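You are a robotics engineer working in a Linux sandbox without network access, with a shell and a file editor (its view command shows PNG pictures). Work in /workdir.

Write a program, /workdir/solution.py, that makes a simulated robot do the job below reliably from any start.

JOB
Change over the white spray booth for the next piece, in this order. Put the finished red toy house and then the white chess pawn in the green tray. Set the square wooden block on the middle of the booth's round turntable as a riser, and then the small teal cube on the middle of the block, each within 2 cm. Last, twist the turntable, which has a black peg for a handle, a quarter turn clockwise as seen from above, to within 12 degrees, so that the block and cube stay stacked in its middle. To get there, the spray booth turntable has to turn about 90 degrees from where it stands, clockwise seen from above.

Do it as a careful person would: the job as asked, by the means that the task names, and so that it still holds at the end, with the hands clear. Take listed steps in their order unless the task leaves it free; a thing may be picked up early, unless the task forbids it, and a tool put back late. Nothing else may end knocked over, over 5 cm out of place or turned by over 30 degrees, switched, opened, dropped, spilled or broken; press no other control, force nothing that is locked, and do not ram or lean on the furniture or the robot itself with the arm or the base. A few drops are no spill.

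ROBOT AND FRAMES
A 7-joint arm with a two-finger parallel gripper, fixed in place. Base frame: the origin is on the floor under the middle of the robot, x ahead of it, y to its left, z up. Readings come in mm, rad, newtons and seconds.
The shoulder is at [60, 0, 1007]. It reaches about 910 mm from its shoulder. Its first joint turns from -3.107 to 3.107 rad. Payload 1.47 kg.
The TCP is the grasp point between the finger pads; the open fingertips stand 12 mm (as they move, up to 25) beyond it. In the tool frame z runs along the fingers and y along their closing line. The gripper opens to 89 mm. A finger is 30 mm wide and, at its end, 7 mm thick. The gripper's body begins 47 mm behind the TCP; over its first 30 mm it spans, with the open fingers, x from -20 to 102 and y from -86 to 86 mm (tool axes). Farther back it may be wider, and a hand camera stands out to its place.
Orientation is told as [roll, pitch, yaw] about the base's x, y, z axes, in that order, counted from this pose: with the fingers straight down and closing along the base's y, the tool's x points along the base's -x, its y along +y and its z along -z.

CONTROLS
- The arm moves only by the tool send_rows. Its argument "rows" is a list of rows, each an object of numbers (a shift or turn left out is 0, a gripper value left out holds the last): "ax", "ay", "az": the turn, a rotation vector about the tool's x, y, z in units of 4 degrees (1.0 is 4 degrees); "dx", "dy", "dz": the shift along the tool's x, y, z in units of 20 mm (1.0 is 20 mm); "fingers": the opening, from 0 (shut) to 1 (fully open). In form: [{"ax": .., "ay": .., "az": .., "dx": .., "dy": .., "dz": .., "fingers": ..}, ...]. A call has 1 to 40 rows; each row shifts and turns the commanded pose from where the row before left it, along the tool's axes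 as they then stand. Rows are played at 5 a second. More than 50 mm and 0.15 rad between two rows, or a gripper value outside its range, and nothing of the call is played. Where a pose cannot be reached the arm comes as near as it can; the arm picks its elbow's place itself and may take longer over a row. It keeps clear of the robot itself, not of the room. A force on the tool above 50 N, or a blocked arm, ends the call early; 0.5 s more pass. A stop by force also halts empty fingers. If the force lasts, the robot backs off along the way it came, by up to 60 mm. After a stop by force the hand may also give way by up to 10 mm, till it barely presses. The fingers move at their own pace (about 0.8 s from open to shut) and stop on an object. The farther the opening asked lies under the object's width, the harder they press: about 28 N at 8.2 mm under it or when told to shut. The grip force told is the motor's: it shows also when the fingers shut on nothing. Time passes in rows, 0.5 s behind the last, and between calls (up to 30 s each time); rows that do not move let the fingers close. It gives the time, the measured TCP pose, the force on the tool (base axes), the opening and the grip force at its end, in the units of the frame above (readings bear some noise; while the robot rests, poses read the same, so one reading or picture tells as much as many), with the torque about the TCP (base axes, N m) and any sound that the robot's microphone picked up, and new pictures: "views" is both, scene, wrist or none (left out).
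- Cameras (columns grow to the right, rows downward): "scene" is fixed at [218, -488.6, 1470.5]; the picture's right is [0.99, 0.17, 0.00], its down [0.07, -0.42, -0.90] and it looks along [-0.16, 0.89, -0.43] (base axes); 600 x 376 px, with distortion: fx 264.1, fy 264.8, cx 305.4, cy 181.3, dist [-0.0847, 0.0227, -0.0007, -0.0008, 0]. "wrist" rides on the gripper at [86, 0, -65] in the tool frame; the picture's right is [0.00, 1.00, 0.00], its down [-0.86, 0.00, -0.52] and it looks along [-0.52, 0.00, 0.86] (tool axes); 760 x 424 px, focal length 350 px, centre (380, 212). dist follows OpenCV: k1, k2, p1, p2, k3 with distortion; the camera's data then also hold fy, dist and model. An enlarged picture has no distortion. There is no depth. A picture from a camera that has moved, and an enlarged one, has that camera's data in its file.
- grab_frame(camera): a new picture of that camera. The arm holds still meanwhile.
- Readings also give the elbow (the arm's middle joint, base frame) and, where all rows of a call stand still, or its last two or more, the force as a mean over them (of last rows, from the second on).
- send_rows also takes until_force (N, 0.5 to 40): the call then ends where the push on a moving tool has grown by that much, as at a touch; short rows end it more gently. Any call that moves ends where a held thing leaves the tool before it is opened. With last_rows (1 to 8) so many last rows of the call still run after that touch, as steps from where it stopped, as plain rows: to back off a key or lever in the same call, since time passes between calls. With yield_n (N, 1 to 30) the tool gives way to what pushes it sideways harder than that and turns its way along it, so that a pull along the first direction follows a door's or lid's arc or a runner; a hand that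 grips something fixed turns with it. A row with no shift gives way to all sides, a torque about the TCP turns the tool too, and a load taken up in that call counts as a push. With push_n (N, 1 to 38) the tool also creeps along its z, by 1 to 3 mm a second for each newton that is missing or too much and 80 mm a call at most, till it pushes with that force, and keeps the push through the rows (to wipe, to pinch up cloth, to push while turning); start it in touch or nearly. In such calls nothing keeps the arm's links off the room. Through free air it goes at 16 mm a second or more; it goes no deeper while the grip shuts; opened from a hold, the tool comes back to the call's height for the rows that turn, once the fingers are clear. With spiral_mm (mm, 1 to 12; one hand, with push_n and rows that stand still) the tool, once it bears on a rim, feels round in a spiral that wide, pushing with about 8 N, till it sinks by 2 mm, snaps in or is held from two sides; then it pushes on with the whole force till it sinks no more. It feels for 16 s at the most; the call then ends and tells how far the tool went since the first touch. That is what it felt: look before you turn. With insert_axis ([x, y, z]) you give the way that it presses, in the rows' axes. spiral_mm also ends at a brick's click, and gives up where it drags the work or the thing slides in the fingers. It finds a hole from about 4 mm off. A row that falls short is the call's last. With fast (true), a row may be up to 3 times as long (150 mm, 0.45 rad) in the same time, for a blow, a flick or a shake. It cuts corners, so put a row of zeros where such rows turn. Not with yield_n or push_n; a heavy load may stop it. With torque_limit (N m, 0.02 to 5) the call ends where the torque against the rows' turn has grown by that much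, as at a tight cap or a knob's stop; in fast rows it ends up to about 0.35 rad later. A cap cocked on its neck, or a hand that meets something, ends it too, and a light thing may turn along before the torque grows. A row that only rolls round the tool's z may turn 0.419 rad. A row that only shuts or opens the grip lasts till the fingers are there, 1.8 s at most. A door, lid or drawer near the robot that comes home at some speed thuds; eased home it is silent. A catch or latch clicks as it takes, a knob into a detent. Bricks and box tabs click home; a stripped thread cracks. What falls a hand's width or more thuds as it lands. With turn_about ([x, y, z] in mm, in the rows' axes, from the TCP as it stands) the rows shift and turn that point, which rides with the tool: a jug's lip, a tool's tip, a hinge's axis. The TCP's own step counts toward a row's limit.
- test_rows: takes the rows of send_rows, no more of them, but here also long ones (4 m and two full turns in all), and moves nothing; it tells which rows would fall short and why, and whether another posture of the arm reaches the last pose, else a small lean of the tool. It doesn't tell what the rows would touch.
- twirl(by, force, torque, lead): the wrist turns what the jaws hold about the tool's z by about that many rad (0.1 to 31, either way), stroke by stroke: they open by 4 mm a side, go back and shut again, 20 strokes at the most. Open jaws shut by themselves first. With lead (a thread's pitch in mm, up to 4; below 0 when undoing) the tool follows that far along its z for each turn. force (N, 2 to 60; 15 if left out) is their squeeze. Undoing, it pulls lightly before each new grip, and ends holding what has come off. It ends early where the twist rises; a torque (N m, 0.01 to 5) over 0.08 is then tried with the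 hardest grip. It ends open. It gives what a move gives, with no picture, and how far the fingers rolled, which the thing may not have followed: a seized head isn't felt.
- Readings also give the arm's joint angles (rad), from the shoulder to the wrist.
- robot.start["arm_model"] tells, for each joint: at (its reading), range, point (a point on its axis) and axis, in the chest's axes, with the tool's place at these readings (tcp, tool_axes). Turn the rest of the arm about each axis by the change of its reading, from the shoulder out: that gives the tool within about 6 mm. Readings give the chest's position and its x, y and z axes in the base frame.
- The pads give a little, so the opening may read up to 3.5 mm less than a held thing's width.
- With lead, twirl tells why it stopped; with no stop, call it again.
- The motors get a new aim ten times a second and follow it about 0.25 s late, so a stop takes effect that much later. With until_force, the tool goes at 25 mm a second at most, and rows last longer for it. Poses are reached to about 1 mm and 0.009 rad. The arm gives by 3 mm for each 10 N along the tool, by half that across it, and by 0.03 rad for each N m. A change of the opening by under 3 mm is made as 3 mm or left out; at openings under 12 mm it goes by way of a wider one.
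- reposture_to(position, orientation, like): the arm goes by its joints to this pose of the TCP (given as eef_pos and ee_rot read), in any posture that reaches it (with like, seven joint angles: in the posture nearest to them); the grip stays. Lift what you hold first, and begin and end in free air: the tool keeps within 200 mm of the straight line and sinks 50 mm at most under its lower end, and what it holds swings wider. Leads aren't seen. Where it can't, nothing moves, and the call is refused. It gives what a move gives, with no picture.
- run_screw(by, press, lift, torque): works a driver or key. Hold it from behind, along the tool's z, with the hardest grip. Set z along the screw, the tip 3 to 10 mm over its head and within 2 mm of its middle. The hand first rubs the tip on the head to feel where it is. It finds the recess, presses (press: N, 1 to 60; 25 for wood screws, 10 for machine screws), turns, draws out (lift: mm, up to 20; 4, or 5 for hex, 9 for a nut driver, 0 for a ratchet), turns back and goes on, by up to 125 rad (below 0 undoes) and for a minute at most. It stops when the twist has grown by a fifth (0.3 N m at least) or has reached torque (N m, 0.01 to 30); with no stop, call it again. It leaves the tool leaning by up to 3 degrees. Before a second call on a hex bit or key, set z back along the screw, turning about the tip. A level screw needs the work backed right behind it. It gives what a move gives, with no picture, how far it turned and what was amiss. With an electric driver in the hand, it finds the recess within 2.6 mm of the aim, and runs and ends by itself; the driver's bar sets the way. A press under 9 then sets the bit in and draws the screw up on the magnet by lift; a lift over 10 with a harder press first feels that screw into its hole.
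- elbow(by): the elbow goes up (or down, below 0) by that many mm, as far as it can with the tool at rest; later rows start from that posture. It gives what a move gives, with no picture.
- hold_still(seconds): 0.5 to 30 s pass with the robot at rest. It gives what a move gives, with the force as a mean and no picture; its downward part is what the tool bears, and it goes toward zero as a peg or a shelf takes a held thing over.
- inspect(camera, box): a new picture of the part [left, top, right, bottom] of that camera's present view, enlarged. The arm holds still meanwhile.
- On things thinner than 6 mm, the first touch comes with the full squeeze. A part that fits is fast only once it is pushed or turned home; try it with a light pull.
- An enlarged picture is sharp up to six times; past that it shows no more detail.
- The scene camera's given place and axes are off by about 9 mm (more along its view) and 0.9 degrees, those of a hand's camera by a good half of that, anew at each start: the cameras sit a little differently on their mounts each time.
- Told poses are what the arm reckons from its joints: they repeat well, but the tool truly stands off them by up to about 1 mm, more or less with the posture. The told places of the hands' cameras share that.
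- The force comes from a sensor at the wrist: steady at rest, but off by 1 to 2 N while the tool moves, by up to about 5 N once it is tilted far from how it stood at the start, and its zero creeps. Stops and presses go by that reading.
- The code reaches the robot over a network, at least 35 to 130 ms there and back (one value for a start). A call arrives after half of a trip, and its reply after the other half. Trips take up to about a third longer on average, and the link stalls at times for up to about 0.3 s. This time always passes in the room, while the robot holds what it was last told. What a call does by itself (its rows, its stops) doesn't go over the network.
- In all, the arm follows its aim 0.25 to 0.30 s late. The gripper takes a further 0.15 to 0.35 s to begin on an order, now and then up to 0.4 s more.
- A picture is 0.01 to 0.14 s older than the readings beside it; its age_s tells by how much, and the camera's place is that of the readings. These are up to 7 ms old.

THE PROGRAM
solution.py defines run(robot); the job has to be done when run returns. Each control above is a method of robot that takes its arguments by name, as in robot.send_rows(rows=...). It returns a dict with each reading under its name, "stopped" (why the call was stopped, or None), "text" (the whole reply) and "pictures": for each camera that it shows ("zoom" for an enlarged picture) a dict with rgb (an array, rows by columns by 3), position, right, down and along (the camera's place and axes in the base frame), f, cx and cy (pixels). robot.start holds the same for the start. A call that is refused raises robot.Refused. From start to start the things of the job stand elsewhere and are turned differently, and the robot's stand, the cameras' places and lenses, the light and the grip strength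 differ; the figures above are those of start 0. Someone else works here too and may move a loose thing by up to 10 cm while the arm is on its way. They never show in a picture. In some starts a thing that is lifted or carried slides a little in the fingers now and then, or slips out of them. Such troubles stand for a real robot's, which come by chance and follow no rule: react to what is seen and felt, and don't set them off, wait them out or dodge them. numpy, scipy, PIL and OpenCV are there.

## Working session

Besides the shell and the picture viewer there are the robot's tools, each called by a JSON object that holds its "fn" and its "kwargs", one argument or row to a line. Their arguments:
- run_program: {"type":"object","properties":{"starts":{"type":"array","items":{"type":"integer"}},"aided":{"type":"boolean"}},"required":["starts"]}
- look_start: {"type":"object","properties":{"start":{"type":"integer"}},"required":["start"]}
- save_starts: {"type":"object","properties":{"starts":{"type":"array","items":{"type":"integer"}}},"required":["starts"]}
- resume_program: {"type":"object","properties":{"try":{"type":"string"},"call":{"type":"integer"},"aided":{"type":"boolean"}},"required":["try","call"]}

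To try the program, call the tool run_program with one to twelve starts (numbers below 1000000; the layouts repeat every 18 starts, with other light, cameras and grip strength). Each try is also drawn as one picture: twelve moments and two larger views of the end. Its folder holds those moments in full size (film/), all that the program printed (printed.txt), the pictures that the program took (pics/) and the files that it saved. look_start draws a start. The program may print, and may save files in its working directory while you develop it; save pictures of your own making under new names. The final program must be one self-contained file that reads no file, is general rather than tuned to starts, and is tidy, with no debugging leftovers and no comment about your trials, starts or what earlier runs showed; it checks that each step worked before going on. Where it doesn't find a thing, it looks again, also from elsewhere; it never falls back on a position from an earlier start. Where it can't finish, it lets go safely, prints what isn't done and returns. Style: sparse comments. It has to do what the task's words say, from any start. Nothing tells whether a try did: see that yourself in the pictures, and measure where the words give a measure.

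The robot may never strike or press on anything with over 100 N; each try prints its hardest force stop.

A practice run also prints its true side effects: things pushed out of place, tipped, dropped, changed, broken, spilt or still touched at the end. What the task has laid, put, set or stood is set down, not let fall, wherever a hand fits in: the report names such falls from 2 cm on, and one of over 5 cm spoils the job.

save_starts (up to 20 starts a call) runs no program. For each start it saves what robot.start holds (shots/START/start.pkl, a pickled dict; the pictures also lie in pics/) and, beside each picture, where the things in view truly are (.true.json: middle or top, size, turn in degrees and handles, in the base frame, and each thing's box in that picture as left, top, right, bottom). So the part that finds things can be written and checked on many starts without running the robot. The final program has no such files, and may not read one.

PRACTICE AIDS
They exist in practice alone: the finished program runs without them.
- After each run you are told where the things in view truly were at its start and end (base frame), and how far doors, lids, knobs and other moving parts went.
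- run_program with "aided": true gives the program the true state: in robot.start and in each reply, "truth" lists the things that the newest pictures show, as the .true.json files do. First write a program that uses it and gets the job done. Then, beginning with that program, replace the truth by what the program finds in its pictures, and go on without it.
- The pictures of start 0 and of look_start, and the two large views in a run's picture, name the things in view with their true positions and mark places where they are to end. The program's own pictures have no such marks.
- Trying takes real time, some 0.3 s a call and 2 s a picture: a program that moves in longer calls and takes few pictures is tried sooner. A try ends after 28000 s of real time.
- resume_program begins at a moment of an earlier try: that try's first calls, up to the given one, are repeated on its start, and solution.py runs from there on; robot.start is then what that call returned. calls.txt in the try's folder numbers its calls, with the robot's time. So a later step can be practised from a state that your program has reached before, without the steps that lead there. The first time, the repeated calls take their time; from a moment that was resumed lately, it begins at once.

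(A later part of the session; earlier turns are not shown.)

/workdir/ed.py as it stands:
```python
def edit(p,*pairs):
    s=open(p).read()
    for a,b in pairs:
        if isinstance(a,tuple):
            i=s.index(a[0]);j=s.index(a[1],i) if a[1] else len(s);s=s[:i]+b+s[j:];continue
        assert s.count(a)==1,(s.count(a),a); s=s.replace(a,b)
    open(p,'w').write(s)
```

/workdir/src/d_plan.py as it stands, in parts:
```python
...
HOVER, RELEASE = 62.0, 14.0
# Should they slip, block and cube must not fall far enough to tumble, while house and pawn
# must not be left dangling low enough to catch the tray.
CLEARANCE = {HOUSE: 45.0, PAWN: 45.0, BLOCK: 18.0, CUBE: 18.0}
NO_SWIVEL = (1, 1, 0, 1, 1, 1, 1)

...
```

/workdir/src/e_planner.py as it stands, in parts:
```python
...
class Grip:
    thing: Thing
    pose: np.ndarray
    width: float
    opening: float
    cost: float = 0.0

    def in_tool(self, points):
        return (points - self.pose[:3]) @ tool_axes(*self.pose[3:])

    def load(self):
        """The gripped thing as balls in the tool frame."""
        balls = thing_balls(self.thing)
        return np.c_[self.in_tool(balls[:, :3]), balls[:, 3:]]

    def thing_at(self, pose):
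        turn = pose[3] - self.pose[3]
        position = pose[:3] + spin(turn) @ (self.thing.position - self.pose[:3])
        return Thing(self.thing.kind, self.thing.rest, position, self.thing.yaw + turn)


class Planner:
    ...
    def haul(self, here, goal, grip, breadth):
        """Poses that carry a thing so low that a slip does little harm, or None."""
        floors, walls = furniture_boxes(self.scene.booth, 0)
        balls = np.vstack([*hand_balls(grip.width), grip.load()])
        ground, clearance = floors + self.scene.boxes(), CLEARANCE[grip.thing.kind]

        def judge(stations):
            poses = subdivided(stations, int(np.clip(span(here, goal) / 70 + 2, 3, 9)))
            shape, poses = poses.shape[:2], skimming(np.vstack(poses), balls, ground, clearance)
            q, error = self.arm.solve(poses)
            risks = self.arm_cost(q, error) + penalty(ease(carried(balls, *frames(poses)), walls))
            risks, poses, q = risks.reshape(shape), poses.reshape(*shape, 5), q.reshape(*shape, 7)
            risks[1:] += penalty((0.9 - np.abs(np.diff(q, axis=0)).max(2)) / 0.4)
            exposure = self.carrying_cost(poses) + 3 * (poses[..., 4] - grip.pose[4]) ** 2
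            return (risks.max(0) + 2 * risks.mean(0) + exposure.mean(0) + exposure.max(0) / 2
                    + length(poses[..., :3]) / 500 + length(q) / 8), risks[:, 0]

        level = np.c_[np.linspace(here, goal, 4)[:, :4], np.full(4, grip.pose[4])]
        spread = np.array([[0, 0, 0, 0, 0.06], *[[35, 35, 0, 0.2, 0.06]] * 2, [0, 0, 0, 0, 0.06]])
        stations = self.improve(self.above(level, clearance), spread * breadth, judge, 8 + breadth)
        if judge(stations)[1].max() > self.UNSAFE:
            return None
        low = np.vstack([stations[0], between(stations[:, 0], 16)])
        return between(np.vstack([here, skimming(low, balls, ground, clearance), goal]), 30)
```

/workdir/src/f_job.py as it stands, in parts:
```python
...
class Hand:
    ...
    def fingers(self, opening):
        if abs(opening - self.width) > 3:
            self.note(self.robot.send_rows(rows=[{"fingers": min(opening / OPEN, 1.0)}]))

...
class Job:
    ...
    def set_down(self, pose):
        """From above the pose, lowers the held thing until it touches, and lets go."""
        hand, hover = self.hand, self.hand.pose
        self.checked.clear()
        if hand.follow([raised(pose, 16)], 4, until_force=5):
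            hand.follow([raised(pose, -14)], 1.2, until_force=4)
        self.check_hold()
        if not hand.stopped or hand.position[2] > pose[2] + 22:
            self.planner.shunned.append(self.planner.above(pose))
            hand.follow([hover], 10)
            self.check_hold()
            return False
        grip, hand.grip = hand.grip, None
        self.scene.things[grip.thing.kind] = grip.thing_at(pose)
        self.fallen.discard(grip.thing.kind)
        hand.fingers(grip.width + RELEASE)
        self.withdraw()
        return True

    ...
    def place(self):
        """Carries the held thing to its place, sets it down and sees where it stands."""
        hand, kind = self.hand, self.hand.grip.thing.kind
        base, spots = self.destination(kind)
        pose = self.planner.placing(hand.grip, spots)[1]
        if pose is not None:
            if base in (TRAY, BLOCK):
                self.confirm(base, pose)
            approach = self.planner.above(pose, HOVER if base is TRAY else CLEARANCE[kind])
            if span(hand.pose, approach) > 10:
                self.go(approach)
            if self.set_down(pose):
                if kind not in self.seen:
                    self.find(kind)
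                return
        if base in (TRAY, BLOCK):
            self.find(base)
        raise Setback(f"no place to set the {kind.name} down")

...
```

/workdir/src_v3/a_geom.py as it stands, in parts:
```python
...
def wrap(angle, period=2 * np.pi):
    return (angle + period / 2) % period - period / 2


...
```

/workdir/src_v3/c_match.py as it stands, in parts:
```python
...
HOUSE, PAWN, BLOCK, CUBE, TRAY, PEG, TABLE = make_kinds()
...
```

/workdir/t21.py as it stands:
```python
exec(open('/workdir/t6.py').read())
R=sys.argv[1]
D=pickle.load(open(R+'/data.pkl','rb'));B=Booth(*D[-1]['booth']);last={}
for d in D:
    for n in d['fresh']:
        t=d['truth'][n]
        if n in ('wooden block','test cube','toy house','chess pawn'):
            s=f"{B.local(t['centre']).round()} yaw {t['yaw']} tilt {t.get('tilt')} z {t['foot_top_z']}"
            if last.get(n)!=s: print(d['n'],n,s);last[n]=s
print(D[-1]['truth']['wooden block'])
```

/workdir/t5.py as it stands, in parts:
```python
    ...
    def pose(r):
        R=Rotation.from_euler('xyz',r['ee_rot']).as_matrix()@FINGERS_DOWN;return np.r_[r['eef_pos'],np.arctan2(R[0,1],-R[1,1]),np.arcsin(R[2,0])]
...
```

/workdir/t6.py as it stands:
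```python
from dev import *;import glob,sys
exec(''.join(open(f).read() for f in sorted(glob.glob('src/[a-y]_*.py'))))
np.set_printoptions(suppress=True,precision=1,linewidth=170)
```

View /workdir/a.png

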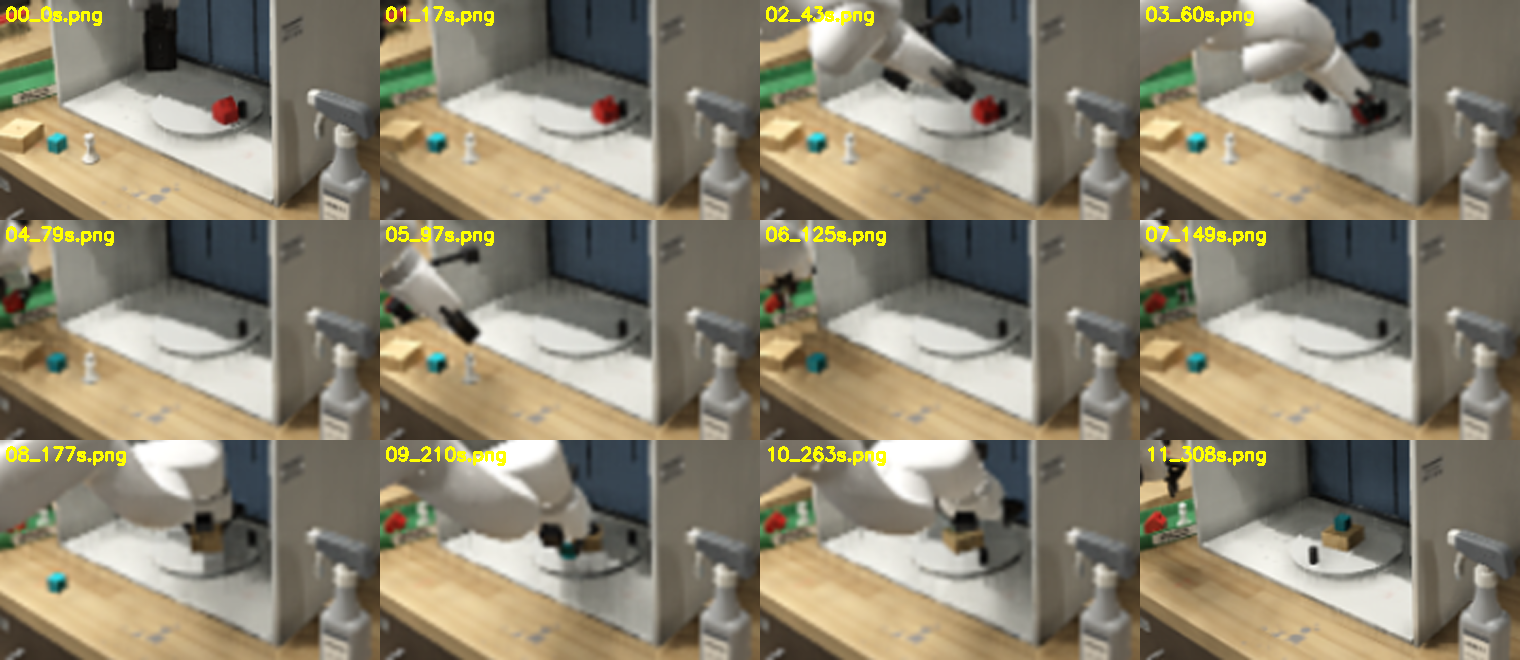

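```bash
cd /workdir && python3 - <<'E'
import pickle,glob,numpy as np,collections
out=collections.defaultdict(list)
for R in sorted(glob.glob('runs/0[12]*')):
    try: C=pickle.load(open(R+'/calls.pkl','rb'))
    except Exception: continue
    g=None
    for k,a,r in C:
        if k!='send_rows': continue
        if a['rows'][0].get('fingers')==0: g=(r['eef_pos'][2],r['gripper_width'])
        if a.get('until_force') in (4,5) and r.get('stopped') and g and 'left' not in r['stopped']:
            w=g[1];d=r['eef_pos'][2]-g[0]
            n,nom=('block',30) if w>55 else ('house',-27) if w>29 else ('cube',60) if w>23 else ('pawn',3)
            out[n].append((round(d-nom),R[5:]));g=None
for n,v in out.items():
    h=np.array([x for x,_ in v]);print(n,len(h),'median',np.median(h),'big:',[x for x in v if x[0]-np.median(h)>4])
E
```

```text
house 30 median 1.0 big: [(19, '019_start11'), (31, '026_start0'), (6, '026_start15'), (31, '026_start15'), (24, '027_start11'), (6, '027_start22'), (19, '028_start21')]
pawn 25 median 1.0 big: []
block 27 median 0.0 big: [(6, '025_start5'), (12, '026_start0')]
cube 27 median 0.0 big: [(5, '028_start21')]
```

```bash
cd /workdir && python3 - <<'E'
from ed import edit
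edit('src/d_plan.py', ("BLOCK: 18.0, CUBE: 18.0}", "BLOCK: 30.0, CUBE: 18.0}"),
 (("# Should they slip", "CLEARANCE"), """# Carrying heights: room for each thing to sag in the fingers, but no far fall if it slips.
"""))
edit('src/e_planner.py', ("""    cost: float = 0.0

    def in_tool""", """    cost: float = 0.0
    sag: float = 0.0

    def in_tool"""))
edit('src/f_job.py', ("""        hand, hover = self.hand, self.hand.pose
        self.checked.clear()
""", """        hand, grip, hover = self.hand, self.hand.grip, self.hand.pose
        self.checked.clear()
"""),
("""        if not hand.stopped or hand.position[2] > pose[2] + 22:
""", """        # An early touch is put down to the thing's sagging only when it comes again.
        plausible, grip.sag = max(22, grip.sag + 4), hand.position[2] - pose[2]
        if not hand.stopped or grip.sag > plausible:
"""),
("""        grip, hand.grip = hand.grip, None
        self.scene.things[grip""", """        hand.grip = None
        self.scene.things[grip"""))
E
export OMP_NUM_THREADS=1 OPENBLAS_NUM_THREADS=1; ./mk.sh && timeout 550 python3 f2.py $(seq 0 17) | cut -c1-200
```

```text
0 ok  gap 23@take peg q6 0.17@after peg q2 -0.95 R 284 err 0 rows 415 hops 19 ref 0 shun 0 7s | ho h-9t35 0.3 | pa h-43t35 0.1 | bl h35t35 0.1 | cu h86t45 0.3 | pe h39t35 0.1 | pe h70t40 0.2
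1 ok  gap 17@take peg q6 0.17@take house q2 -0.31 R 366 err 0 rows 407 hops 15 ref 0 shun 0 7s | ho h-6t35 0.3 | pa h47t35 0.1 | bl h-41t40 0.1 | cu h42t45 0.2 | pe h14t35 0.3 | pe h11t30 0.1
2 ok  gap 23@take peg q6 0.23@after peg q2 -0.46 R 355 err 0 rows 411 hops 18 ref 0 shun 0 7s | ho h-22t35 0.1 | pa h-39t35 0.1 | bl h-22t35 0.1 | cu h-24t50 0.3 | pe h26t35 0.2 | pe h23t35 0.1
3 ok  gap 17@take house q6 0.26@take peg q2 -0.36 R 355 err 0 rows 404 hops 14 ref 0 shun 0 7s | ho h8t30 0.2 | pa h9t25 0.0 | bl h-24t35 0.1 | cu h70t45 0.2 | pe h7t35 0.3 | pe h19t35 0.1
4 ok  gap 18@after pawn q6 0.20@after peg q2 -0.85 R 290 err 0 rows 418 hops 17 ref 0 shun 0 7s | ho h-28t35 0.6 | pa h-30t25 0.0 | bl h40t40 0.1 | cu h31t50 0.2 | pe h25t35 0.2 | pe h21t35 0.1
5 ok  gap 18@after cube q6 0.16@after cube q2 -0.63 R 326 err 0 rows 400 hops 22 ref 0 shun 0 7s | ho h37t35 0.1 | pa h-37t40 0.1 | bl h44t40 0.1 | cu h-37t50 0.2 | pe h21t35 0.4 | pe h17t35 0.1
6 ok  gap 23@take peg q6 0.20@after peg q2 -0.99 R 293 err 0 rows 408 hops 22 ref 0 shun 0 7s | ho h52t40 0.2 | pa h-32t25 0.0 | bl h-33t40 0.1 | cu h79t45 0.3 | pe h29t35 0.3 | pe h42t35 0.3
7 ok  gap 17@take house q6 0.23@after peg q2 -0.51 R 334 err 0 rows 420 hops 20 ref 0 shun 0 7s | ho h-18t30 0.1 | pa h15t25 0.0 | bl h42t40 0.1 | cu h-87t45 0.3 | pe h26t35 0.2 | pe h23t35 0.1
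8 ok  gap 23@take peg q6 0.16@take house q2 -0.66 R 388 err 0 rows 403 hops 22 ref 0 shun 0 7s | ho h3t35 0.4 | pa h-7t20 0.0 | bl h79t40 0.2 | cu h-33t50 0.2 | pe h25t35 0.3 | pe h21t35 0.1
9 ok  gap 23@take peg q6 0.06@take pawn q2 -0.44 R 395 err 0 rows 415 hops 17 ref 0 shun 0 7s | ho h-17t35 0.1 | pa h94t40 0.3 | bl h14t35 0.3 | cu h93t45 0.3 | pe h36t35 0.2 | pe h20t35 0.1
10 ok  gap 22@take pawn q6 0.22@after peg q2 -0.70 R 333 err 0 rows 415 hops 26 ref 0 shun 0 7s | ho h-19t35 0.1 | pa h-35t35 0.1 | bl h-33t35 0.1 | cu h-81t45 0.3 | pe h26t35 0.1 | pe h26t35 0.0
11 ok  gap 23@take peg q6 0.16@after cube q2 -0.32 R 447 err 0 rows 404 hops 15 ref 0 shun 0 6s | ho h-8t35 0.3 | pa h41t25 0.0 | bl h-45t35 0.1 | cu h-26t50 0.2 | pe h26t35 0.2 | pe h23t35 0.1
12 ok  gap 23@take peg q6 0.22@after peg q2 -0.66 R 365 err 0 rows 413 hops 20 ref 0 shun 0 7s | ho h9t35 0.3 | pa h29t30 0.0 | bl h83t40 0.2 | cu h25t50 0.3 | pe h25t35 0.3 | pe h22t35 0.1
13 ok  gap 17@take house q6 0.20@after peg q2 -0.52 R 367 err 0 rows 417 hops 18 ref 0 shun 1 7s | ho h-21t30 0.1 | [pawn: the way was not free] | pa h-47t45 0.2 | bl h18t35 0.2 | cu h-86t50 0.4 | pe 
14 ok  gap 23@take peg q6 0.20@after peg q2 -0.58 R 328 err 0 rows 394 hops 19 ref 0 shun 0 7s | ho h45t40 0.1 | pa h-14t15 0.0 | bl h68t35 0.1 | cu h42t45 0.2 | pe h24t35 0.2 | pe h38t35 0.1
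15 ok  gap 19@take house q6 0.16@after peg q2 -0.97 R 278 err 0 rows 425 hops 26 ref 0 shun 0 7s | ho h22t30 0.0 | pa h32t35 0.1 | bl h59t35 0.1 | cu h-72t45 0.2 | pe h39t35 0.2 | pe h54t35 0.1
16 ok  gap 17@take peg q6 0.21@after peg q2 -0.68 R 340 err 0 rows 423 hops 17 ref 0 shun 0 7s | ho h-12t30 0.1 | pa h-65t35 0.1 | bl h-23t35 0.1 | cu h-96t45 0.3 | pe h29t35 0.2 | pe h11t30 0.1
17 ok  gap 23@take peg q6 0.22@after peg q2 -0.39 R 385 err 0 rows 394 hops 17 ref 0 shun 0 7s | ho h-27t35 0.3 | pa h19t25 0.0 | bl h86t40 0.2 | cu h40t45 0.2 | pe h30t35 0.2 | pe h28t35 0.0
```

{"fn": "run_program", "kwargs": {
  "starts": [0,15,22,103,110],
  "aided": true
}}

```text
start 0: the program ran to its end; ended at 284 s after 154 calls; force stops 0; side effects: none; picture: runs/040_start0/film.png
truly, at the start (base frame, mm): toy house middle [619.0, 312.0, 952.0], turned -70.0 degrees; green tray middle [227.0, 513.0, 917.0], turned -42.0 degrees; chess pawn middle [396.0, 202.0, 925.0], turned 64.0 degrees; wooden block middle [218.0, 296.0, 915.0], turned -174.0 degrees; spray booth turntable top top [573.0, 290.0, 930.0], turned -45.0 degrees; test cube middle [276.0, 185.0, 912.0], turned 125.0 degrees; spray booth turntable middle [574.0, 289.0, 923.0], turned to -0.0 degrees (shut 0.0, open 360.0); spray booth fan switch middle [603.0, 9.0, 1327.0], turned to -0.0 degrees (shut 0.0, open 50.0); primer sprayer trigger middle [689.0, -53.0, 1066.0], turned to -0.0 degrees (shut 0.0, open 20.0); primer sprayer middle [710.0, -74.0, 1006.0], turned -45.0 degrees
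truly, at the end (base frame, mm): toy house middle [214.0, 528.0, 926.0], turned -67.0 degrees; green tray middle [227.0, 513.0, 917.0], turned -42.0 degrees; chess pawn middle [244.0, 471.0, 929.0], turned 99.0 degrees; wooden block middle [573.0, 291.0, 945.0], turned 60.0 degrees; spray booth turntable top top [573.0, 290.0, 930.0], turned -135.0 degrees; test cube middle [574.0, 290.0, 972.0], turned -30.0 degrees; spray booth turntable middle [572.0, 289.0, 923.0], turned to -89.7 degrees (shut 0.0, open 360.0); primed drawer middle [380.0, 309.0, 719.0], slid to 0.0 (shut 0.0, open 380.0)
truly, parts that move: spray booth turntable turns from 0 (shut) to 360 (open) degrees: -0 at the start, -89.7 to 0.5 on the way, -89.7 at the end; spray booth fan switch turns from 0 (shut) to 50 (open) degrees: -0 at the start, -0 to -0 on the way, -0 at the end; primer sprayer trigger turns from 0 (shut) to 20 (open) degrees: -0 at the start, -0 to -0 on the way, -0 at the end; primed drawer slides from 0 (shut) to 380 (open) mm: 0 at the start, 0 to 0 on the way, 0 at the end; moulds drawer slides from 0 (shut) to 380 (open) mm: 0 at the start, 0 to 0 on the way, 0 at the end

calls 154 pics 26 cpu 36 mem 328

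start 15: the program ran to its end; ended at 290 s after 157 calls; force stops 0; side effects: none; picture: runs/040_start15/film.png
truly, at the start (base frame, mm): toy house middle [539.0, 242.0, 952.0], turned 49.0 degrees; green tray middle [243.0, 508.0, 917.0], turned 50.0 degrees; chess pawn middle [530.0, 90.0, 925.0], turned 102.0 degrees; wooden block middle [264.0, 258.0, 915.0], turned -70.0 degrees; spray booth turntable top top [573.0, 290.0, 930.0], turned -45.0 degrees; test cube middle [285.0, 169.0, 912.0], turned 57.0 degrees; spray booth turntable middle [574.0, 289.0, 923.0], turned to 0.0 degrees (shut 0.0, open 360.0); spray booth fan switch middle [603.0, 9.0, 1327.0], turned to -0.0 degrees (shut 0.0, open 50.0); primer sprayer trigger middle [672.0, -36.0, 1066.0], turned to -0.0 degrees (shut 0.0, open 20.0); primer sprayer middle [693.0, -57.0, 1006.0], turned -45.0 degrees
truly, at the end (base frame, mm): toy house middle [213.0, 473.0, 926.0], turned 52.0 degrees; green tray middle [243.0, 508.0, 917.0], turned 50.0 degrees; chess pawn middle [268.0, 541.0, 929.0], turned 25.0 degrees; wooden block middle [574.0, 290.0, 945.0], turned 148.0 degrees; spray booth turntable top top [573.0, 290.0, 930.0], turned -136.0 degrees; test cube middle [573.0, 290.0, 972.0], turned 58.0 degrees; spray booth turntable middle [572.0, 289.0, 923.0], turned to -90.8 degrees (shut 0.0, open 360.0); primed drawer middle [380.0, 309.0, 719.0], slid to 0.0 (shut 0.0, open 380.0); hand brush middle [0.0, 778.0, 939.0], turned 50.0 degrees
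truly, parts that move: spray booth turntable turns from 0 (shut) to 360 (open) degrees: 0 at the start, -90.8 to 0 on the way, -90.8 at the end; spray booth fan switch turns from 0 (shut) to 50 (open) degrees: -0 at the start, -0 to -0 on the way, -0 at the end; primer sprayer trigger turns from 0 (shut) to 20 (open) degrees: -0 at the start, -0 to -0 on the way, -0 at the end; primed drawer slides from 0 (shut) to 380 (open) mm: 0 at the start, 0 to 0 on the way, 0 at the end; moulds drawer slides from 0 (shut) to 380 (open) mm: 0 at the start, 0 to 0 on the way, 0 at the end

calls 157 pics 23 cpu 33 mem 248

start 22: the program ran to its end; ended at 274 s after 143 calls; force stops 0; side effects: none; picture: runs/040_start22/film.png
truly, at the start (base frame, mm): toy house middle [636.0, 97.0, 952.0], turned -108.0 degrees; green tray middle [432.0, 534.0, 917.0], turned 89.0 degrees; chess pawn middle [403.0, -124.0, 925.0], turned 26.0 degrees; wooden block middle [427.0, 324.0, 915.0], turned -9.0 degrees; spray booth turntable top top [660.0, 150.0, 930.0], turned -90.0 degrees; test cube middle [421.0, 390.0, 912.0], turned 78.0 degrees; spray booth turntable middle [660.0, 149.0, 923.0], turned to 0.0 degrees (shut 0.0, open 360.0)
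truly, at the end (base frame, mm): toy house middle [430.0, 573.0, 926.0], turned -69.0 degrees; green tray middle [432.0, 534.0, 917.0], turned 89.0 degrees; chess pawn middle [432.0, 494.0, 929.0], turned 106.0 degrees; wooden block middle [662.0, 152.0, 945.0], turned -136.0 degrees; spray booth turntable top top [660.0, 150.0, 930.0], turned 180.0 degrees; test cube middle [661.0, 151.0, 972.0], turned -46.0 degrees; spray booth turntable middle [659.0, 150.0, 923.0], turned to -90.4 degrees (shut 0.0, open 360.0); primed drawer middle [537.0, 299.0, 719.0], slid to 0.0 (shut 0.0, open 380.0)
truly, parts that move: spray booth turntable turns from 0 (shut) to 360 (open) degrees: 0 at the start, -90.5 to 0.1 on the way, -90.4 at the end; primer sprayer trigger turns from 0 (shut) to 20 (open) degrees: -0 at the start, -0 to -0 on the way, -0 at the end; primed drawer slides from 0 (shut) to 380 (open) mm: 0 at the start, 0 to 0 on the way, 0 at the end; moulds drawer slides from 0 (shut) to 380 (open) mm: 0 at the start, 0 to 0 on the way, 0 at the end
 go the block slipped out;  go the block slipped out
calls 143 pics 25 cpu 44 mem 281

start 103: the program ran to its end; ended at 285 s after 146 calls; force stops 0; side effects: none; picture: runs/040_start103/film.png
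truly, at the start (base frame, mm): toy house middle [608.0, 205.0, 952.0], turned 180.0 degrees; green tray middle [473.0, 534.0, 917.0], turned -92.0 degrees; chess pawn middle [460.0, -81.0, 925.0], turned 63.0 degrees; wooden block middle [401.0, 361.0, 915.0], turned -116.0 degrees; spray booth turntable top top [660.0, 150.0, 930.0], turned -90.0 degrees; test cube middle [414.0, 233.0, 912.0], turned 39.0 degrees; spray booth turntable middle [660.0, 149.0, 923.0], turned to 0.0 degrees (shut 0.0, open 360.0); primer sprayer trigger middle [500.0, -237.0, 1066.0], turned to -0.0 degrees (shut 0.0, open 20.0); primer sprayer middle [500.0, -267.0, 1006.0], turned -90.0 degrees
truly, at the end (base frame, mm): toy house middle [471.0, 574.0, 926.0], turned -151.0 degrees; green tray middle [473.0, 534.0, 917.0], turned -92.0 degrees; chess pawn middle [472.0, 492.0, 929.0], turned 126.0 degrees; wooden block middle [663.0, 151.0, 945.0], turned 89.0 degrees; spray booth turntable top top [660.0, 150.0, 930.0], turned 180.0 degrees; test cube middle [662.0, 152.0, 972.0], turned -17.0 degrees; spray booth turntable middle [659.0, 150.0, 923.0], turned to -90.2 degrees (shut 0.0, open 360.0); primed drawer middle [537.0, 299.0, 719.0], slid to 0.0 (shut 0.0, open 380.0)
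truly, parts that move: spray booth turntable turns from 0 (shut) to 360 (open) degrees: 0 at the start, -90.3 to 0.7 on the way, -90.2 at the end; primer sprayer trigger turns from 0 (shut) to 20 (open) degrees: -0 at the start, -0 to -0 on the way, -0 at the end; primed drawer slides from 0 (shut) to 380 (open) mm: 0 at the start, 0 to 0 on the way, 0 at the end; moulds drawer slides from 0 (shut) to 380 (open) mm: 0 at the start, 0 to 0 on the way, 0 at the end
 go the house slipped out;  place no place to set the block down
calls 146 pics 24 cpu 35 mem 275

start 110: the program ran to its end; ended at 331 s after 184 calls; force stops 0; side effects: cube tipped; picture: runs/040_start110/film.png
truly, at the start (base frame, mm): toy house middle [463.0, 505.0, 952.0], turned -60.0 degrees; green tray middle [44.0, 754.0, 917.0], turned 29.0 degrees; chess pawn middle [224.0, 457.0, 925.0], turned 47.0 degrees; wooden block middle [85.0, 535.0, 915.0], turned 156.0 degrees; spray booth turntable top top [431.0, 573.0, 930.0], turned -45.0 degrees; test cube middle [158.0, 501.0, 912.0], turned 145.0 degrees; spray booth turntable middle [432.0, 572.0, 923.0], turned to 0.0 degrees (shut 0.0, open 360.0); spray booth fan switch middle [462.0, 292.0, 1327.0], turned to -0.0 degrees (shut 0.0, open 50.0); primer sprayer trigger middle [578.0, 223.0, 1066.0], turned to -0.0 degrees (shut 0.0, open 20.0); primer sprayer middle [599.0, 202.0, 1006.0], turned -45.0 degrees
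truly, at the end (base frame, mm): toy house middle [25.0, 744.0, 926.0], turned -1.0 degrees; green tray middle [44.0, 754.0, 917.0], turned 29.0 degrees; chess pawn middle [78.0, 775.0, 929.0], turned 58.0 degrees; wooden block middle [432.0, 573.0, 945.0], turned 87.0 degrees; spray booth turntable top top [431.0, 573.0, 930.0], turned -135.0 degrees; test cube middle [432.0, 572.0, 972.0], turned 178.0 degrees; spray booth turntable middle [431.0, 572.0, 923.0], turned to -89.8 degrees (shut 0.0, open 360.0); primed drawer middle [239.0, 591.0, 719.0], slid to 0.0 (shut 0.0, open 380.0)
truly, parts that move: spray booth turntable turns from 0 (shut) to 360 (open) degrees: 0 at the start, -89.8 to 0.1 on the way, -89.8 at the end; spray booth fan switch turns from 0 (shut) to 50 (open) degrees: -0 at the start, -0 to -0 on the way, -0 at the end; primer sprayer trigger turns from 0 (shut) to 20 (open) degrees: -0 at the start, -0 to -0 on the way, -0 at the end; primed drawer slides from 0 (shut) to 380 (open) mm: 0 at the start, 0 to 0 on the way, 0 at the end; moulds drawer slides from 0 (shut) to 380 (open) mm: 0 at the start, 0 to 0 on the way, 0 at the end
 go the block slipped out;  go the cube slipped out
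calls 184 pics 30 cpu 48 mem 297
```

```bash
cd /workdir && export OMP_NUM_THREADS=1; echo == 110; sed -n '/PICK block/,/TURN/p' runs/040_start110/log.txt | sed 's/ q=\[[^]]*\]//' | cut -c1-200 | head -75; python3 t21.py runs/040_start110 | grep -E "cube|block" | cut -c1-330; echo == 103;  grep -B12 -A3 "no place" runs/040_start103/log.txt | sed 's/ q=\[[^]]*\]//' | cut -c1-200
```

```text
== 110
PICK block
  grip [-275.  219.  929.] h21 t40 w60 o86 cost 0.23 0.2s
  go [-275.  219.  991.] h21 t40
   #85 reposture_to n=0 {} t=153.3 z=1020.7 w=88.5 F=[-0.3, -0.7, -0.3] 
   #86 reposture_to n=0 {} t=154.7 z=1000.1 w=88.5 F=[-0.6, -0.2, 0.3] 
   #87 reposture_to n=0 {} t=156.2 z=991.7 w=88.5 F=[-0.1, -0.2, 0.0] 
  pic16 1.9s | block 0.96 [-237  311  900] e[-0.6  1.1] 1 | cube 0.96 [-244  142  900] e[-1.8 -2.4] -3 | house 0.85 [-162  411  903] e[-0.3  1.1] 0
  grip [-242.  309.  929.] h20 t35 w60 o74 cost 0.39 0.2s
  go [-242.  309.  991.] h20 t35
   #90 reposture_to n=0 {} t=160.7 z=990.8 w=88.5 F=[-0.6, 0.0, 0.2] 
  pic17 0.5s | block 0.93 [-235  310  900] e[0.6 0.7] 1 | tray 0.89/0.6 [-142  404  900] e[-0.7  1. ] 1 | house 0.76 [-163  411  903] e[-0.9  1. ] 2
   #93 send_rows n=1 {} t=163.5 z=991.1 w=73.7 F=[-0.4, -0.3, -0.1] 
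   #94 send_rows n=14 {'until_force': 7} t=166.9 z=929.3 w=73.7 F=[-0.3, -0.4, 0.2] 
   #95 send_rows n=1 {} t=168.9 z=929.5 w=60.0 F=[0.0, 0.1, 2.4] 
PLACE block
  go [ -4.  -4. 989.] h41 t40
   #96 send_rows n=21 {} t=171.2 z=972.0 w=12.9 F=[-0.3, -0.3, -0.1] stopped in row 5: the held thing left the tool; the commande
   #97 send_rows n=4 {} t=172.6 z=1001.7 w=0.0 F=[-0.3, -0.2, -0.2] 
   #98 send_rows n=1 {} t=174.4 z=1001.8 w=88.9 F=[-0.3, -0.3, -0.2] 
!! SETBACK go the block slipped out
FIND block
  go [-325.  267. 1016.] h14 t50
   #99 reposture_to n=0 {} t=175.7 z=1016.0 w=88.9 F=[-0.2, -0.5, -0.2] 
  pic18 3.3s | cube 0.98 [-240  145  900] e[2.3 0.5] 4 | block 1.00 [-223  312  900] e[0.1 1. ] 1 | house 0.96 [-162  412  903] e[-0.3  2.4] 1 | tray 0.79/0.6 [-140  402  900] e[ 1.5 -1. ] -0 | pawn 1
PICK block
  grip [-229.  310.  929.] h18 t40 w60 o74 cost 1.23 0.2s
  go [-229.  310.  991.] h18 t40
   #102 reposture_to n=0 {} t=181.6 z=990.5 w=88.9 F=[-0.3, -0.7, -0.2] 
  pic19 1.5s | block 0.96 [-223  311  900] e[0.4 0.5] 0 | pawn 0.90/0.9 [-102  397  903] e[1.1 3.7] | tray 0.89/0.7 [-139  403  900] e[3.  0.1] 1 | house 0.76 [-163  411  903] e[-0.9  0.9] 1
   #105 send_rows n=1 {} t=185.3 z=991.5 w=74.1 F=[-0.3, -0.1, 0.0] 
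   #106 send_rows n=14 {'until_force': 7} t=188.8 z=929.4 w=74.1 F=[-0.3, 0.1, 0.2] 
   #107 send_rows n=1 {} t=190.7 z=928.9 w=60.0 F=[-0.2, -0.3, 0.0] 
PLACE block
  go [ -5.  -4. 989.] h41 t45
   #108 send_rows n=18 {} t=195.6 z=967.5 w=60.0 F=[-0.5, 0.0, -0.4] 
   #109 send_rows n=4 {} t=197.1 z=992.5 w=60.0 F=[-0.4, -0.5, -0.4] 
   #110 send_rows n=5 {} t=198.7 z=992.3 w=60.0 F=[-0.6, -0.2, -0.4] 
   #111 send_rows n=5 {} t=200.3 z=990.2 w=60.0 F=[-0.3, -0.2, -0.7] 
   #112 send_rows n=3 {} t=201.5 z=989.6 w=60.0 F=[-0.1, -0.4, -0.2] 
   #113 reposture_to n=0 {} t=202.7 z=989.6 w=60.0 F=[-0.5, -0.6, -0.8] 
   #114 send_rows n=6 {'until_force': 5} t=204.5 z=975.1 w=60.0 F=[-0.5, -0.3, -0.3] 
   #115 send_rows n=26 {'until_force': 4} t=208.6 z=959.3 w=60.0 F=[-0.6, -0.2, 0.6] stopped in row 18: the force on the tool changed by as much 
   #116 send_rows n=1 {} t=209.8 z=959.3 w=74.1 F=[-0.4, -0.2, -0.1] 
   #117 send_rows n=8 {} t=212.0 z=1021.4 w=74.1 F=[-0.4, -0.6, 0.0] 
   #118 send_rows n=1 {} t=213.2 z=1021.4 w=88.9 F=[-0.4, -0.6, -0.1] 
  pic20 1.0s | block 1.00 [  1   0 930] e[1.4 0.3] 0
PICK cube
  grip [-238.  136.  932.] h103 t45 w25 o51 cost 0.24 0.2s
  go [-238.  136.  994.] h103 t45
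   #121 reposture_to n=0 {} t=217.2 z=994.0 w=88.9 F=[-0.3, -0.3, 0.2] 
  pic21 0.8s | cube 0.98 [-242  145  900] e[0.4 0.5] 1
   #124 send_rows n=1 {} t=220.5 z=993.8 w=50.9 F=[-0.5, -0.4, 0.3] 
   #125 send_rows n=15 {'until_force': 7} t=224.1 z=931.1 w=50.9 F=[-0.5, -0.2, 0.1] 
   #126 send_rows n=1 {} t=226.1 z=931.1 w=24.7 F=[-0.7, -0.2, 0.1] 
PLACE cube
  go [-70. -62. 992.] h41 t45
   #127 send_rows n=21 {} t=229.6 z=955.8 w=0.0 F=[-0.4, -0.2, 0.0] stopped in row 13: the held thing left the tool; the command
   #128 send_rows n=6 {} t=231.4 z=1008.2 w=0.0 F=[-0.9, -0.3, 0.1] 
   #129 send_rows n=1 {} t=233.2 z=1007.7 w=88.9 F=[-0.4, -0.3, 0.1] 
!! SETBACK go the cube slipped out
FIND cube
  go [-205.  -11. 1019.] h51 t50
   #130 reposture_to n=0 {} t=234.8 z=1018.7 w=88.9 F=[-0.3, -0.1, -0.3] 
  pic22 1.2s | block 0.87 [  2   2 930] e[2.2 1.8] 0 | cube 0.97 [-180   91  900] e[0.8 0.7] -2
PICK cube
  grip [-190.   90.  932.] h6 t45 w25 o51 cost 0.34 0.2s
  go [-190.   90.  994.] h6 t45
   #133 reposture_to n=0 {} t=241.2 z=993.8 w=88.9 F=[-0.1, -0.4, 0.1] 
  pic23 0.9s | block 0.87 [  2   2 930] e[2.2 1.8] 0 | cube 0.98 [-180   91  900] e[1.1 0.9] 0
   #136 send_rows n=1 {} t=244.5 z=993.8 w=50.9 F=[-0.1, -0.4, 0.2] 
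   #137 send_rows n=14 {'until_force': 7} t=247.9 z=931.5 w=50.9 F=[-0.7, -0.4, 0.0] 
   #138 send_rows n=1 {} t=249.9 z=931.6 w=24.7 F=[-0.2, -0.5, 0.3] 
PLACE cube
  go [-69. -61. 992.] h42 t45
   #139 send_rows n=3 {} t=251.6 z=954.0 w=24.7 F=[-0.5, -0.1, -0.3] 
1 test cube [-243.  145.  912.] yaw 145.0 tilt 0 z [900.0, 925.0]
1 wooden block [-269.  221.  915.] yaw 156.0 tilt 0 z [900.0, 930.0]
16 wooden block [-236.  309.  915.] yaw 154.0 tilt 0 z [900.0, 930.0]
18 wooden block [-223.  311.  915.] yaw 153.0 tilt 0 z [900.0, 930.0]
20 wooden block [ -0.   0. 945.] yaw 177.0 tilt 0 z [930.0, 960.0]
22 test cube [-181.   90.  912.] yaw -126.0 tilt 90 z [900.0, 925.0]
24 test cube [-64. -56. 972.] yaw -93.0 tilt 90 z [960.0, 985.0]
25 test cube [  1.  -1. 972.] yaw -93.0 tilt 90 z [960.0, 985.0]
27 test cube [  1.  -1. 972.] yaw -136.0 tilt 90 z [960.0, 985.0]
27 wooden block [  1.  -1. 945.] yaw 133.0 tilt 0 z [930.0, 960.0]
29 test cube [ -0.  -1. 972.] yaw 178.0 tilt 90 z [960.0, 985.0]
29 wooden block [  1.  -1. 945.] yaw 87.0 tilt 0 z [930.0, 960.0]
{'name': 'wooden block', 'centre': [432.0, 573.0, 945.0], 'size': [60.0, 60.0, 30.0], 'yaw': 87.0, 'tilt': 0, 'foot_top_z': [930.0, 960.0]}
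== 103
  grip [-259.  204.  929.] h65 t35 w60 o86 cost 0.20 0.1s
  go [-259.  204.  991.] h65 t35
   #74 reposture_to n=0 {} t=148.8 z=991.6 w=88.7 F=[-0.3, 1.0, 0.0] 
  pic15 1.7s | block 0.99 [-256  211  900] e[ 0.3 -0.2] 1
   #77 send_rows n=14 {'until_force': 7} t=155.3 z=928.5 w=88.7 F=[-0.2, 0.8, -0.2] 
   #78 send_rows n=1 {} t=157.6 z=928.8 w=60.1 F=[-0.5, 0.7, 0.0] 
PLACE block
  go [ -4.  -4. 989.] h44 t40
   #79 send_rows n=17 {} t=162.3 z=988.0 w=60.1 F=[-0.3, 0.9, -0.6] 
   #80 send_rows n=11 {} t=165.2 z=990.7 w=60.1 F=[-0.6, 1.0, -0.6] 
   #81 send_rows n=7 {'until_force': 5} t=167.2 z=984.0 w=60.1 F=[-0.6, 1.0, 0.2] stopped in row 7: the force on the tool changed by as much a
   #82 send_rows n=2 {} t=168.3 z=989.9 w=60.1 F=[-0.5, 0.9, -0.6] 
!! SETBACK place no place to set the block down
PLACE block
  go [ -6.   0. 989.] h-4 t40
   #83 send_rows n=5 {} t=170.5 z=990.7 w=60.1 F=[-0.6, 0.8, -0.5] 
```

```bash
cd /workdir && export OMP_NUM_THREADS=1; cat > t25.py <<'E'
exec(open('/workdir/t6.py').read())
import re
N={'house':'toy house','pawn':'chess pawn','block':'wooden block','cube':'test cube'}
for R in sorted(glob.glob('runs/0[1-9]*')):
    try: C=pickle.load(open(R+'/calls.pkl','rb'));D=pickle.load(open(R+'/data.pkl','rb'))
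    except Exception: continue
    g=None;pic=0
    for i,(k,a,r) in enumerate(C):
        if k=='grab_frame': pic+=1
        if k=='send_rows' and a['rows'][0].get('fingers')==0: g=r;gp=pic
        if g and 'left the tool' in (r.get('stopped') or ''):
            w=g['gripper_width'];n='block' if w>55 else 'house' if w>31 else 'cube' if 23<w<27 else 'pawn'
            b=D[gp-1]['truth'].get(N[n]);aft=next((d['truth'][N[n]] for d in D[pic:] if N[n] in d['fresh']),None)
            if b and aft:
                dy=np.degrees(r['ee_rot'][2]-g['ee_rot'][2])
                print(R[5:],n,'tilt',round(np.degrees(g['ee_rot'][1])),'after %.1fs'%(r['t']-g['t']),'dz',round(r['eef_pos'][2]-g['eef_pos'][2]+b['foot_top_z'][0]-aft['foot_top_z'][0]),'moved',round(np.hypot(*(np.array(aft['centre'])-b['centre'])[:2])),'from hand',round(np.hypot(*(np.array(aft['centre'])-r['eef_pos'])[:2])),'| tilt',b.get('tilt'),'->',aft.get('tilt'),'dyaw',round(wrap(aft['yaw']-b['yaw']-dy,360)))
            g=None
E
python3 t25.py
```

```text
019_start11 house tilt 35 after 2.2s dz 61 moved 27 from hand 34 | tilt 0 -> 0 dyaw -9
019_start11 house tilt 35 after 7.1s dz 67 moved 242 from hand 90 | tilt 0 -> 90 dyaw -176
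025_start0 pawn tilt 35 after 10.4s dz 143 moved 157 from hand 59 | tilt 0 -> 99 dyaw 96
025_start0 house tilt 30 after 1.0s dz 20 moved 0 from hand 283 | tilt 0 -> 0 dyaw 0
025_start15 block tilt 35 after 4.4s dz -16 moved 311 from hand 185 | tilt 0 -> 170 dyaw -37
025_start15 cube tilt 45 after 9.0s dz 20 moved 311 from hand 148 | tilt 0 -> 90 dyaw -175
026_start0 pawn tilt 35 after 2.1s dz 32 moved 47 from hand 43 | tilt 0 -> 99 dyaw 98
026_start15 pawn tilt 35 after 4.9s dz 38 moved 146 from hand 21 | tilt 0 -> 99 dyaw -33
027_start11 house tilt 35 after 9.1s dz 38 moved 174 from hand 76 | tilt 0 -> 0 dyaw -5
027_start11 house tilt 30 after 3.3s dz 42 moved 41 from hand 69 | tilt 0 -> 90 dyaw -6
027_start22 house tilt 35 after 4.6s dz 46 moved 60 from hand 109 | tilt 0 -> 90 dyaw 6
028_start21 house tilt 35 after 6.0s dz 63 moved 232 from hand 31 | tilt 0 -> 0 dyaw 19
040_start103 house tilt 35 after 2.5s dz 45 moved 16 from hand 69 | tilt 0 -> 0 dyaw 20
040_start110 block tilt 35 after 2.3s dz 42 moved 13 from hand 23 | tilt 0 -> 0 dyaw 1
040_start110 cube tilt 45 after 3.5s dz 25 moved 82 from hand 49 | tilt 0 -> 90 dyaw 115
040_start22 block tilt 40 after 2.2s dz 33 moved 10 from hand 41 | tilt 0 -> 0 dyaw 18
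040_start22 block tilt 40 after 7.5s dz 29 moved 281 from hand 15 | tilt 0 -> 0 dyaw 1
```

```bash
cd /workdir && python3 - <<'E'
from ed import edit
edit('src/d_plan.py', (("# Carrying heights", "NO_SWIVEL"), ""))
edit('src/e_planner.py', ("""    def thing_at(self, pose):
""", """    def clearance(self):
        \"\"\"Carrying height: should the thing slip out, it falls just clear of the fingers.\"\"\"
        return min(self.thing.rest.size[2] + 2, 45.0)

    def thing_at(self, pose):
"""), ("CLEARANCE[grip.thing.kind]", "grip.clearance()"))
edit('src/f_job.py', ("HOVER if base is TRAY else CLEARANCE[kind])", "HOVER if base is TRAY else hand.grip.clearance())"))
E
grep -n CLEARANCE src/*.py fake.py; awk 'length > 100 {print FILENAME": "FNR": "length}' src/*.py
export OMP_NUM_THREADS=1 OPENBLAS_NUM_THREADS=1; ./mk.sh && timeout 560 python3 f2.py $(seq 0 71) | cut -c1-200 > f2.out; wc -l f2.out; grep -v " ok " f2.out; grep "\[[a-z]*:" f2.out; grep -o "gap [0-9-]*" f2.out | sort -k2 -n | uniq -c | head -4
```

```text
72 f2.out
47 FAIL no room to take the house house[ 12. -63.] gap 35@survey q6 0.44@survey q2 -0.53 R 352 err 0 rows 0 hops 15 ref 0 shun 0 3s | [house: no room to take the house] | [house: no room to take the h
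13 ok  gap 17@take house q6 0.20@after peg q2 -0.52 R 367 err 0 rows 422 hops 18 ref 0 shun 1 6s | ho h-21t30 0.1 | [pawn: the way was not free] | pa h-47t45 0.2 | bl h18t35 0.2 | cu h-86t50 0.4 | pe 
31 ok block[-258.  178.] gap 17@take house q6 0.20@after peg q2 -0.50 R 401 err 0 rows 422 hops 20 ref 0 shun 1 8s | ho h-21t30 0.1 | [pawn: the way was not free] | pa h-47t45 0.2 | bl h-24t35 0.1 | c
47 FAIL no room to take the house house[ 12. -63.] gap 35@survey q6 0.44@survey q2 -0.53 R 352 err 0 rows 0 hops 15 ref 0 shun 0 3s | [house: no room to take the house] | [house: no room to take the h
      1 gap 12
      1 gap 14
      1 gap 15
     16 gap 17
```

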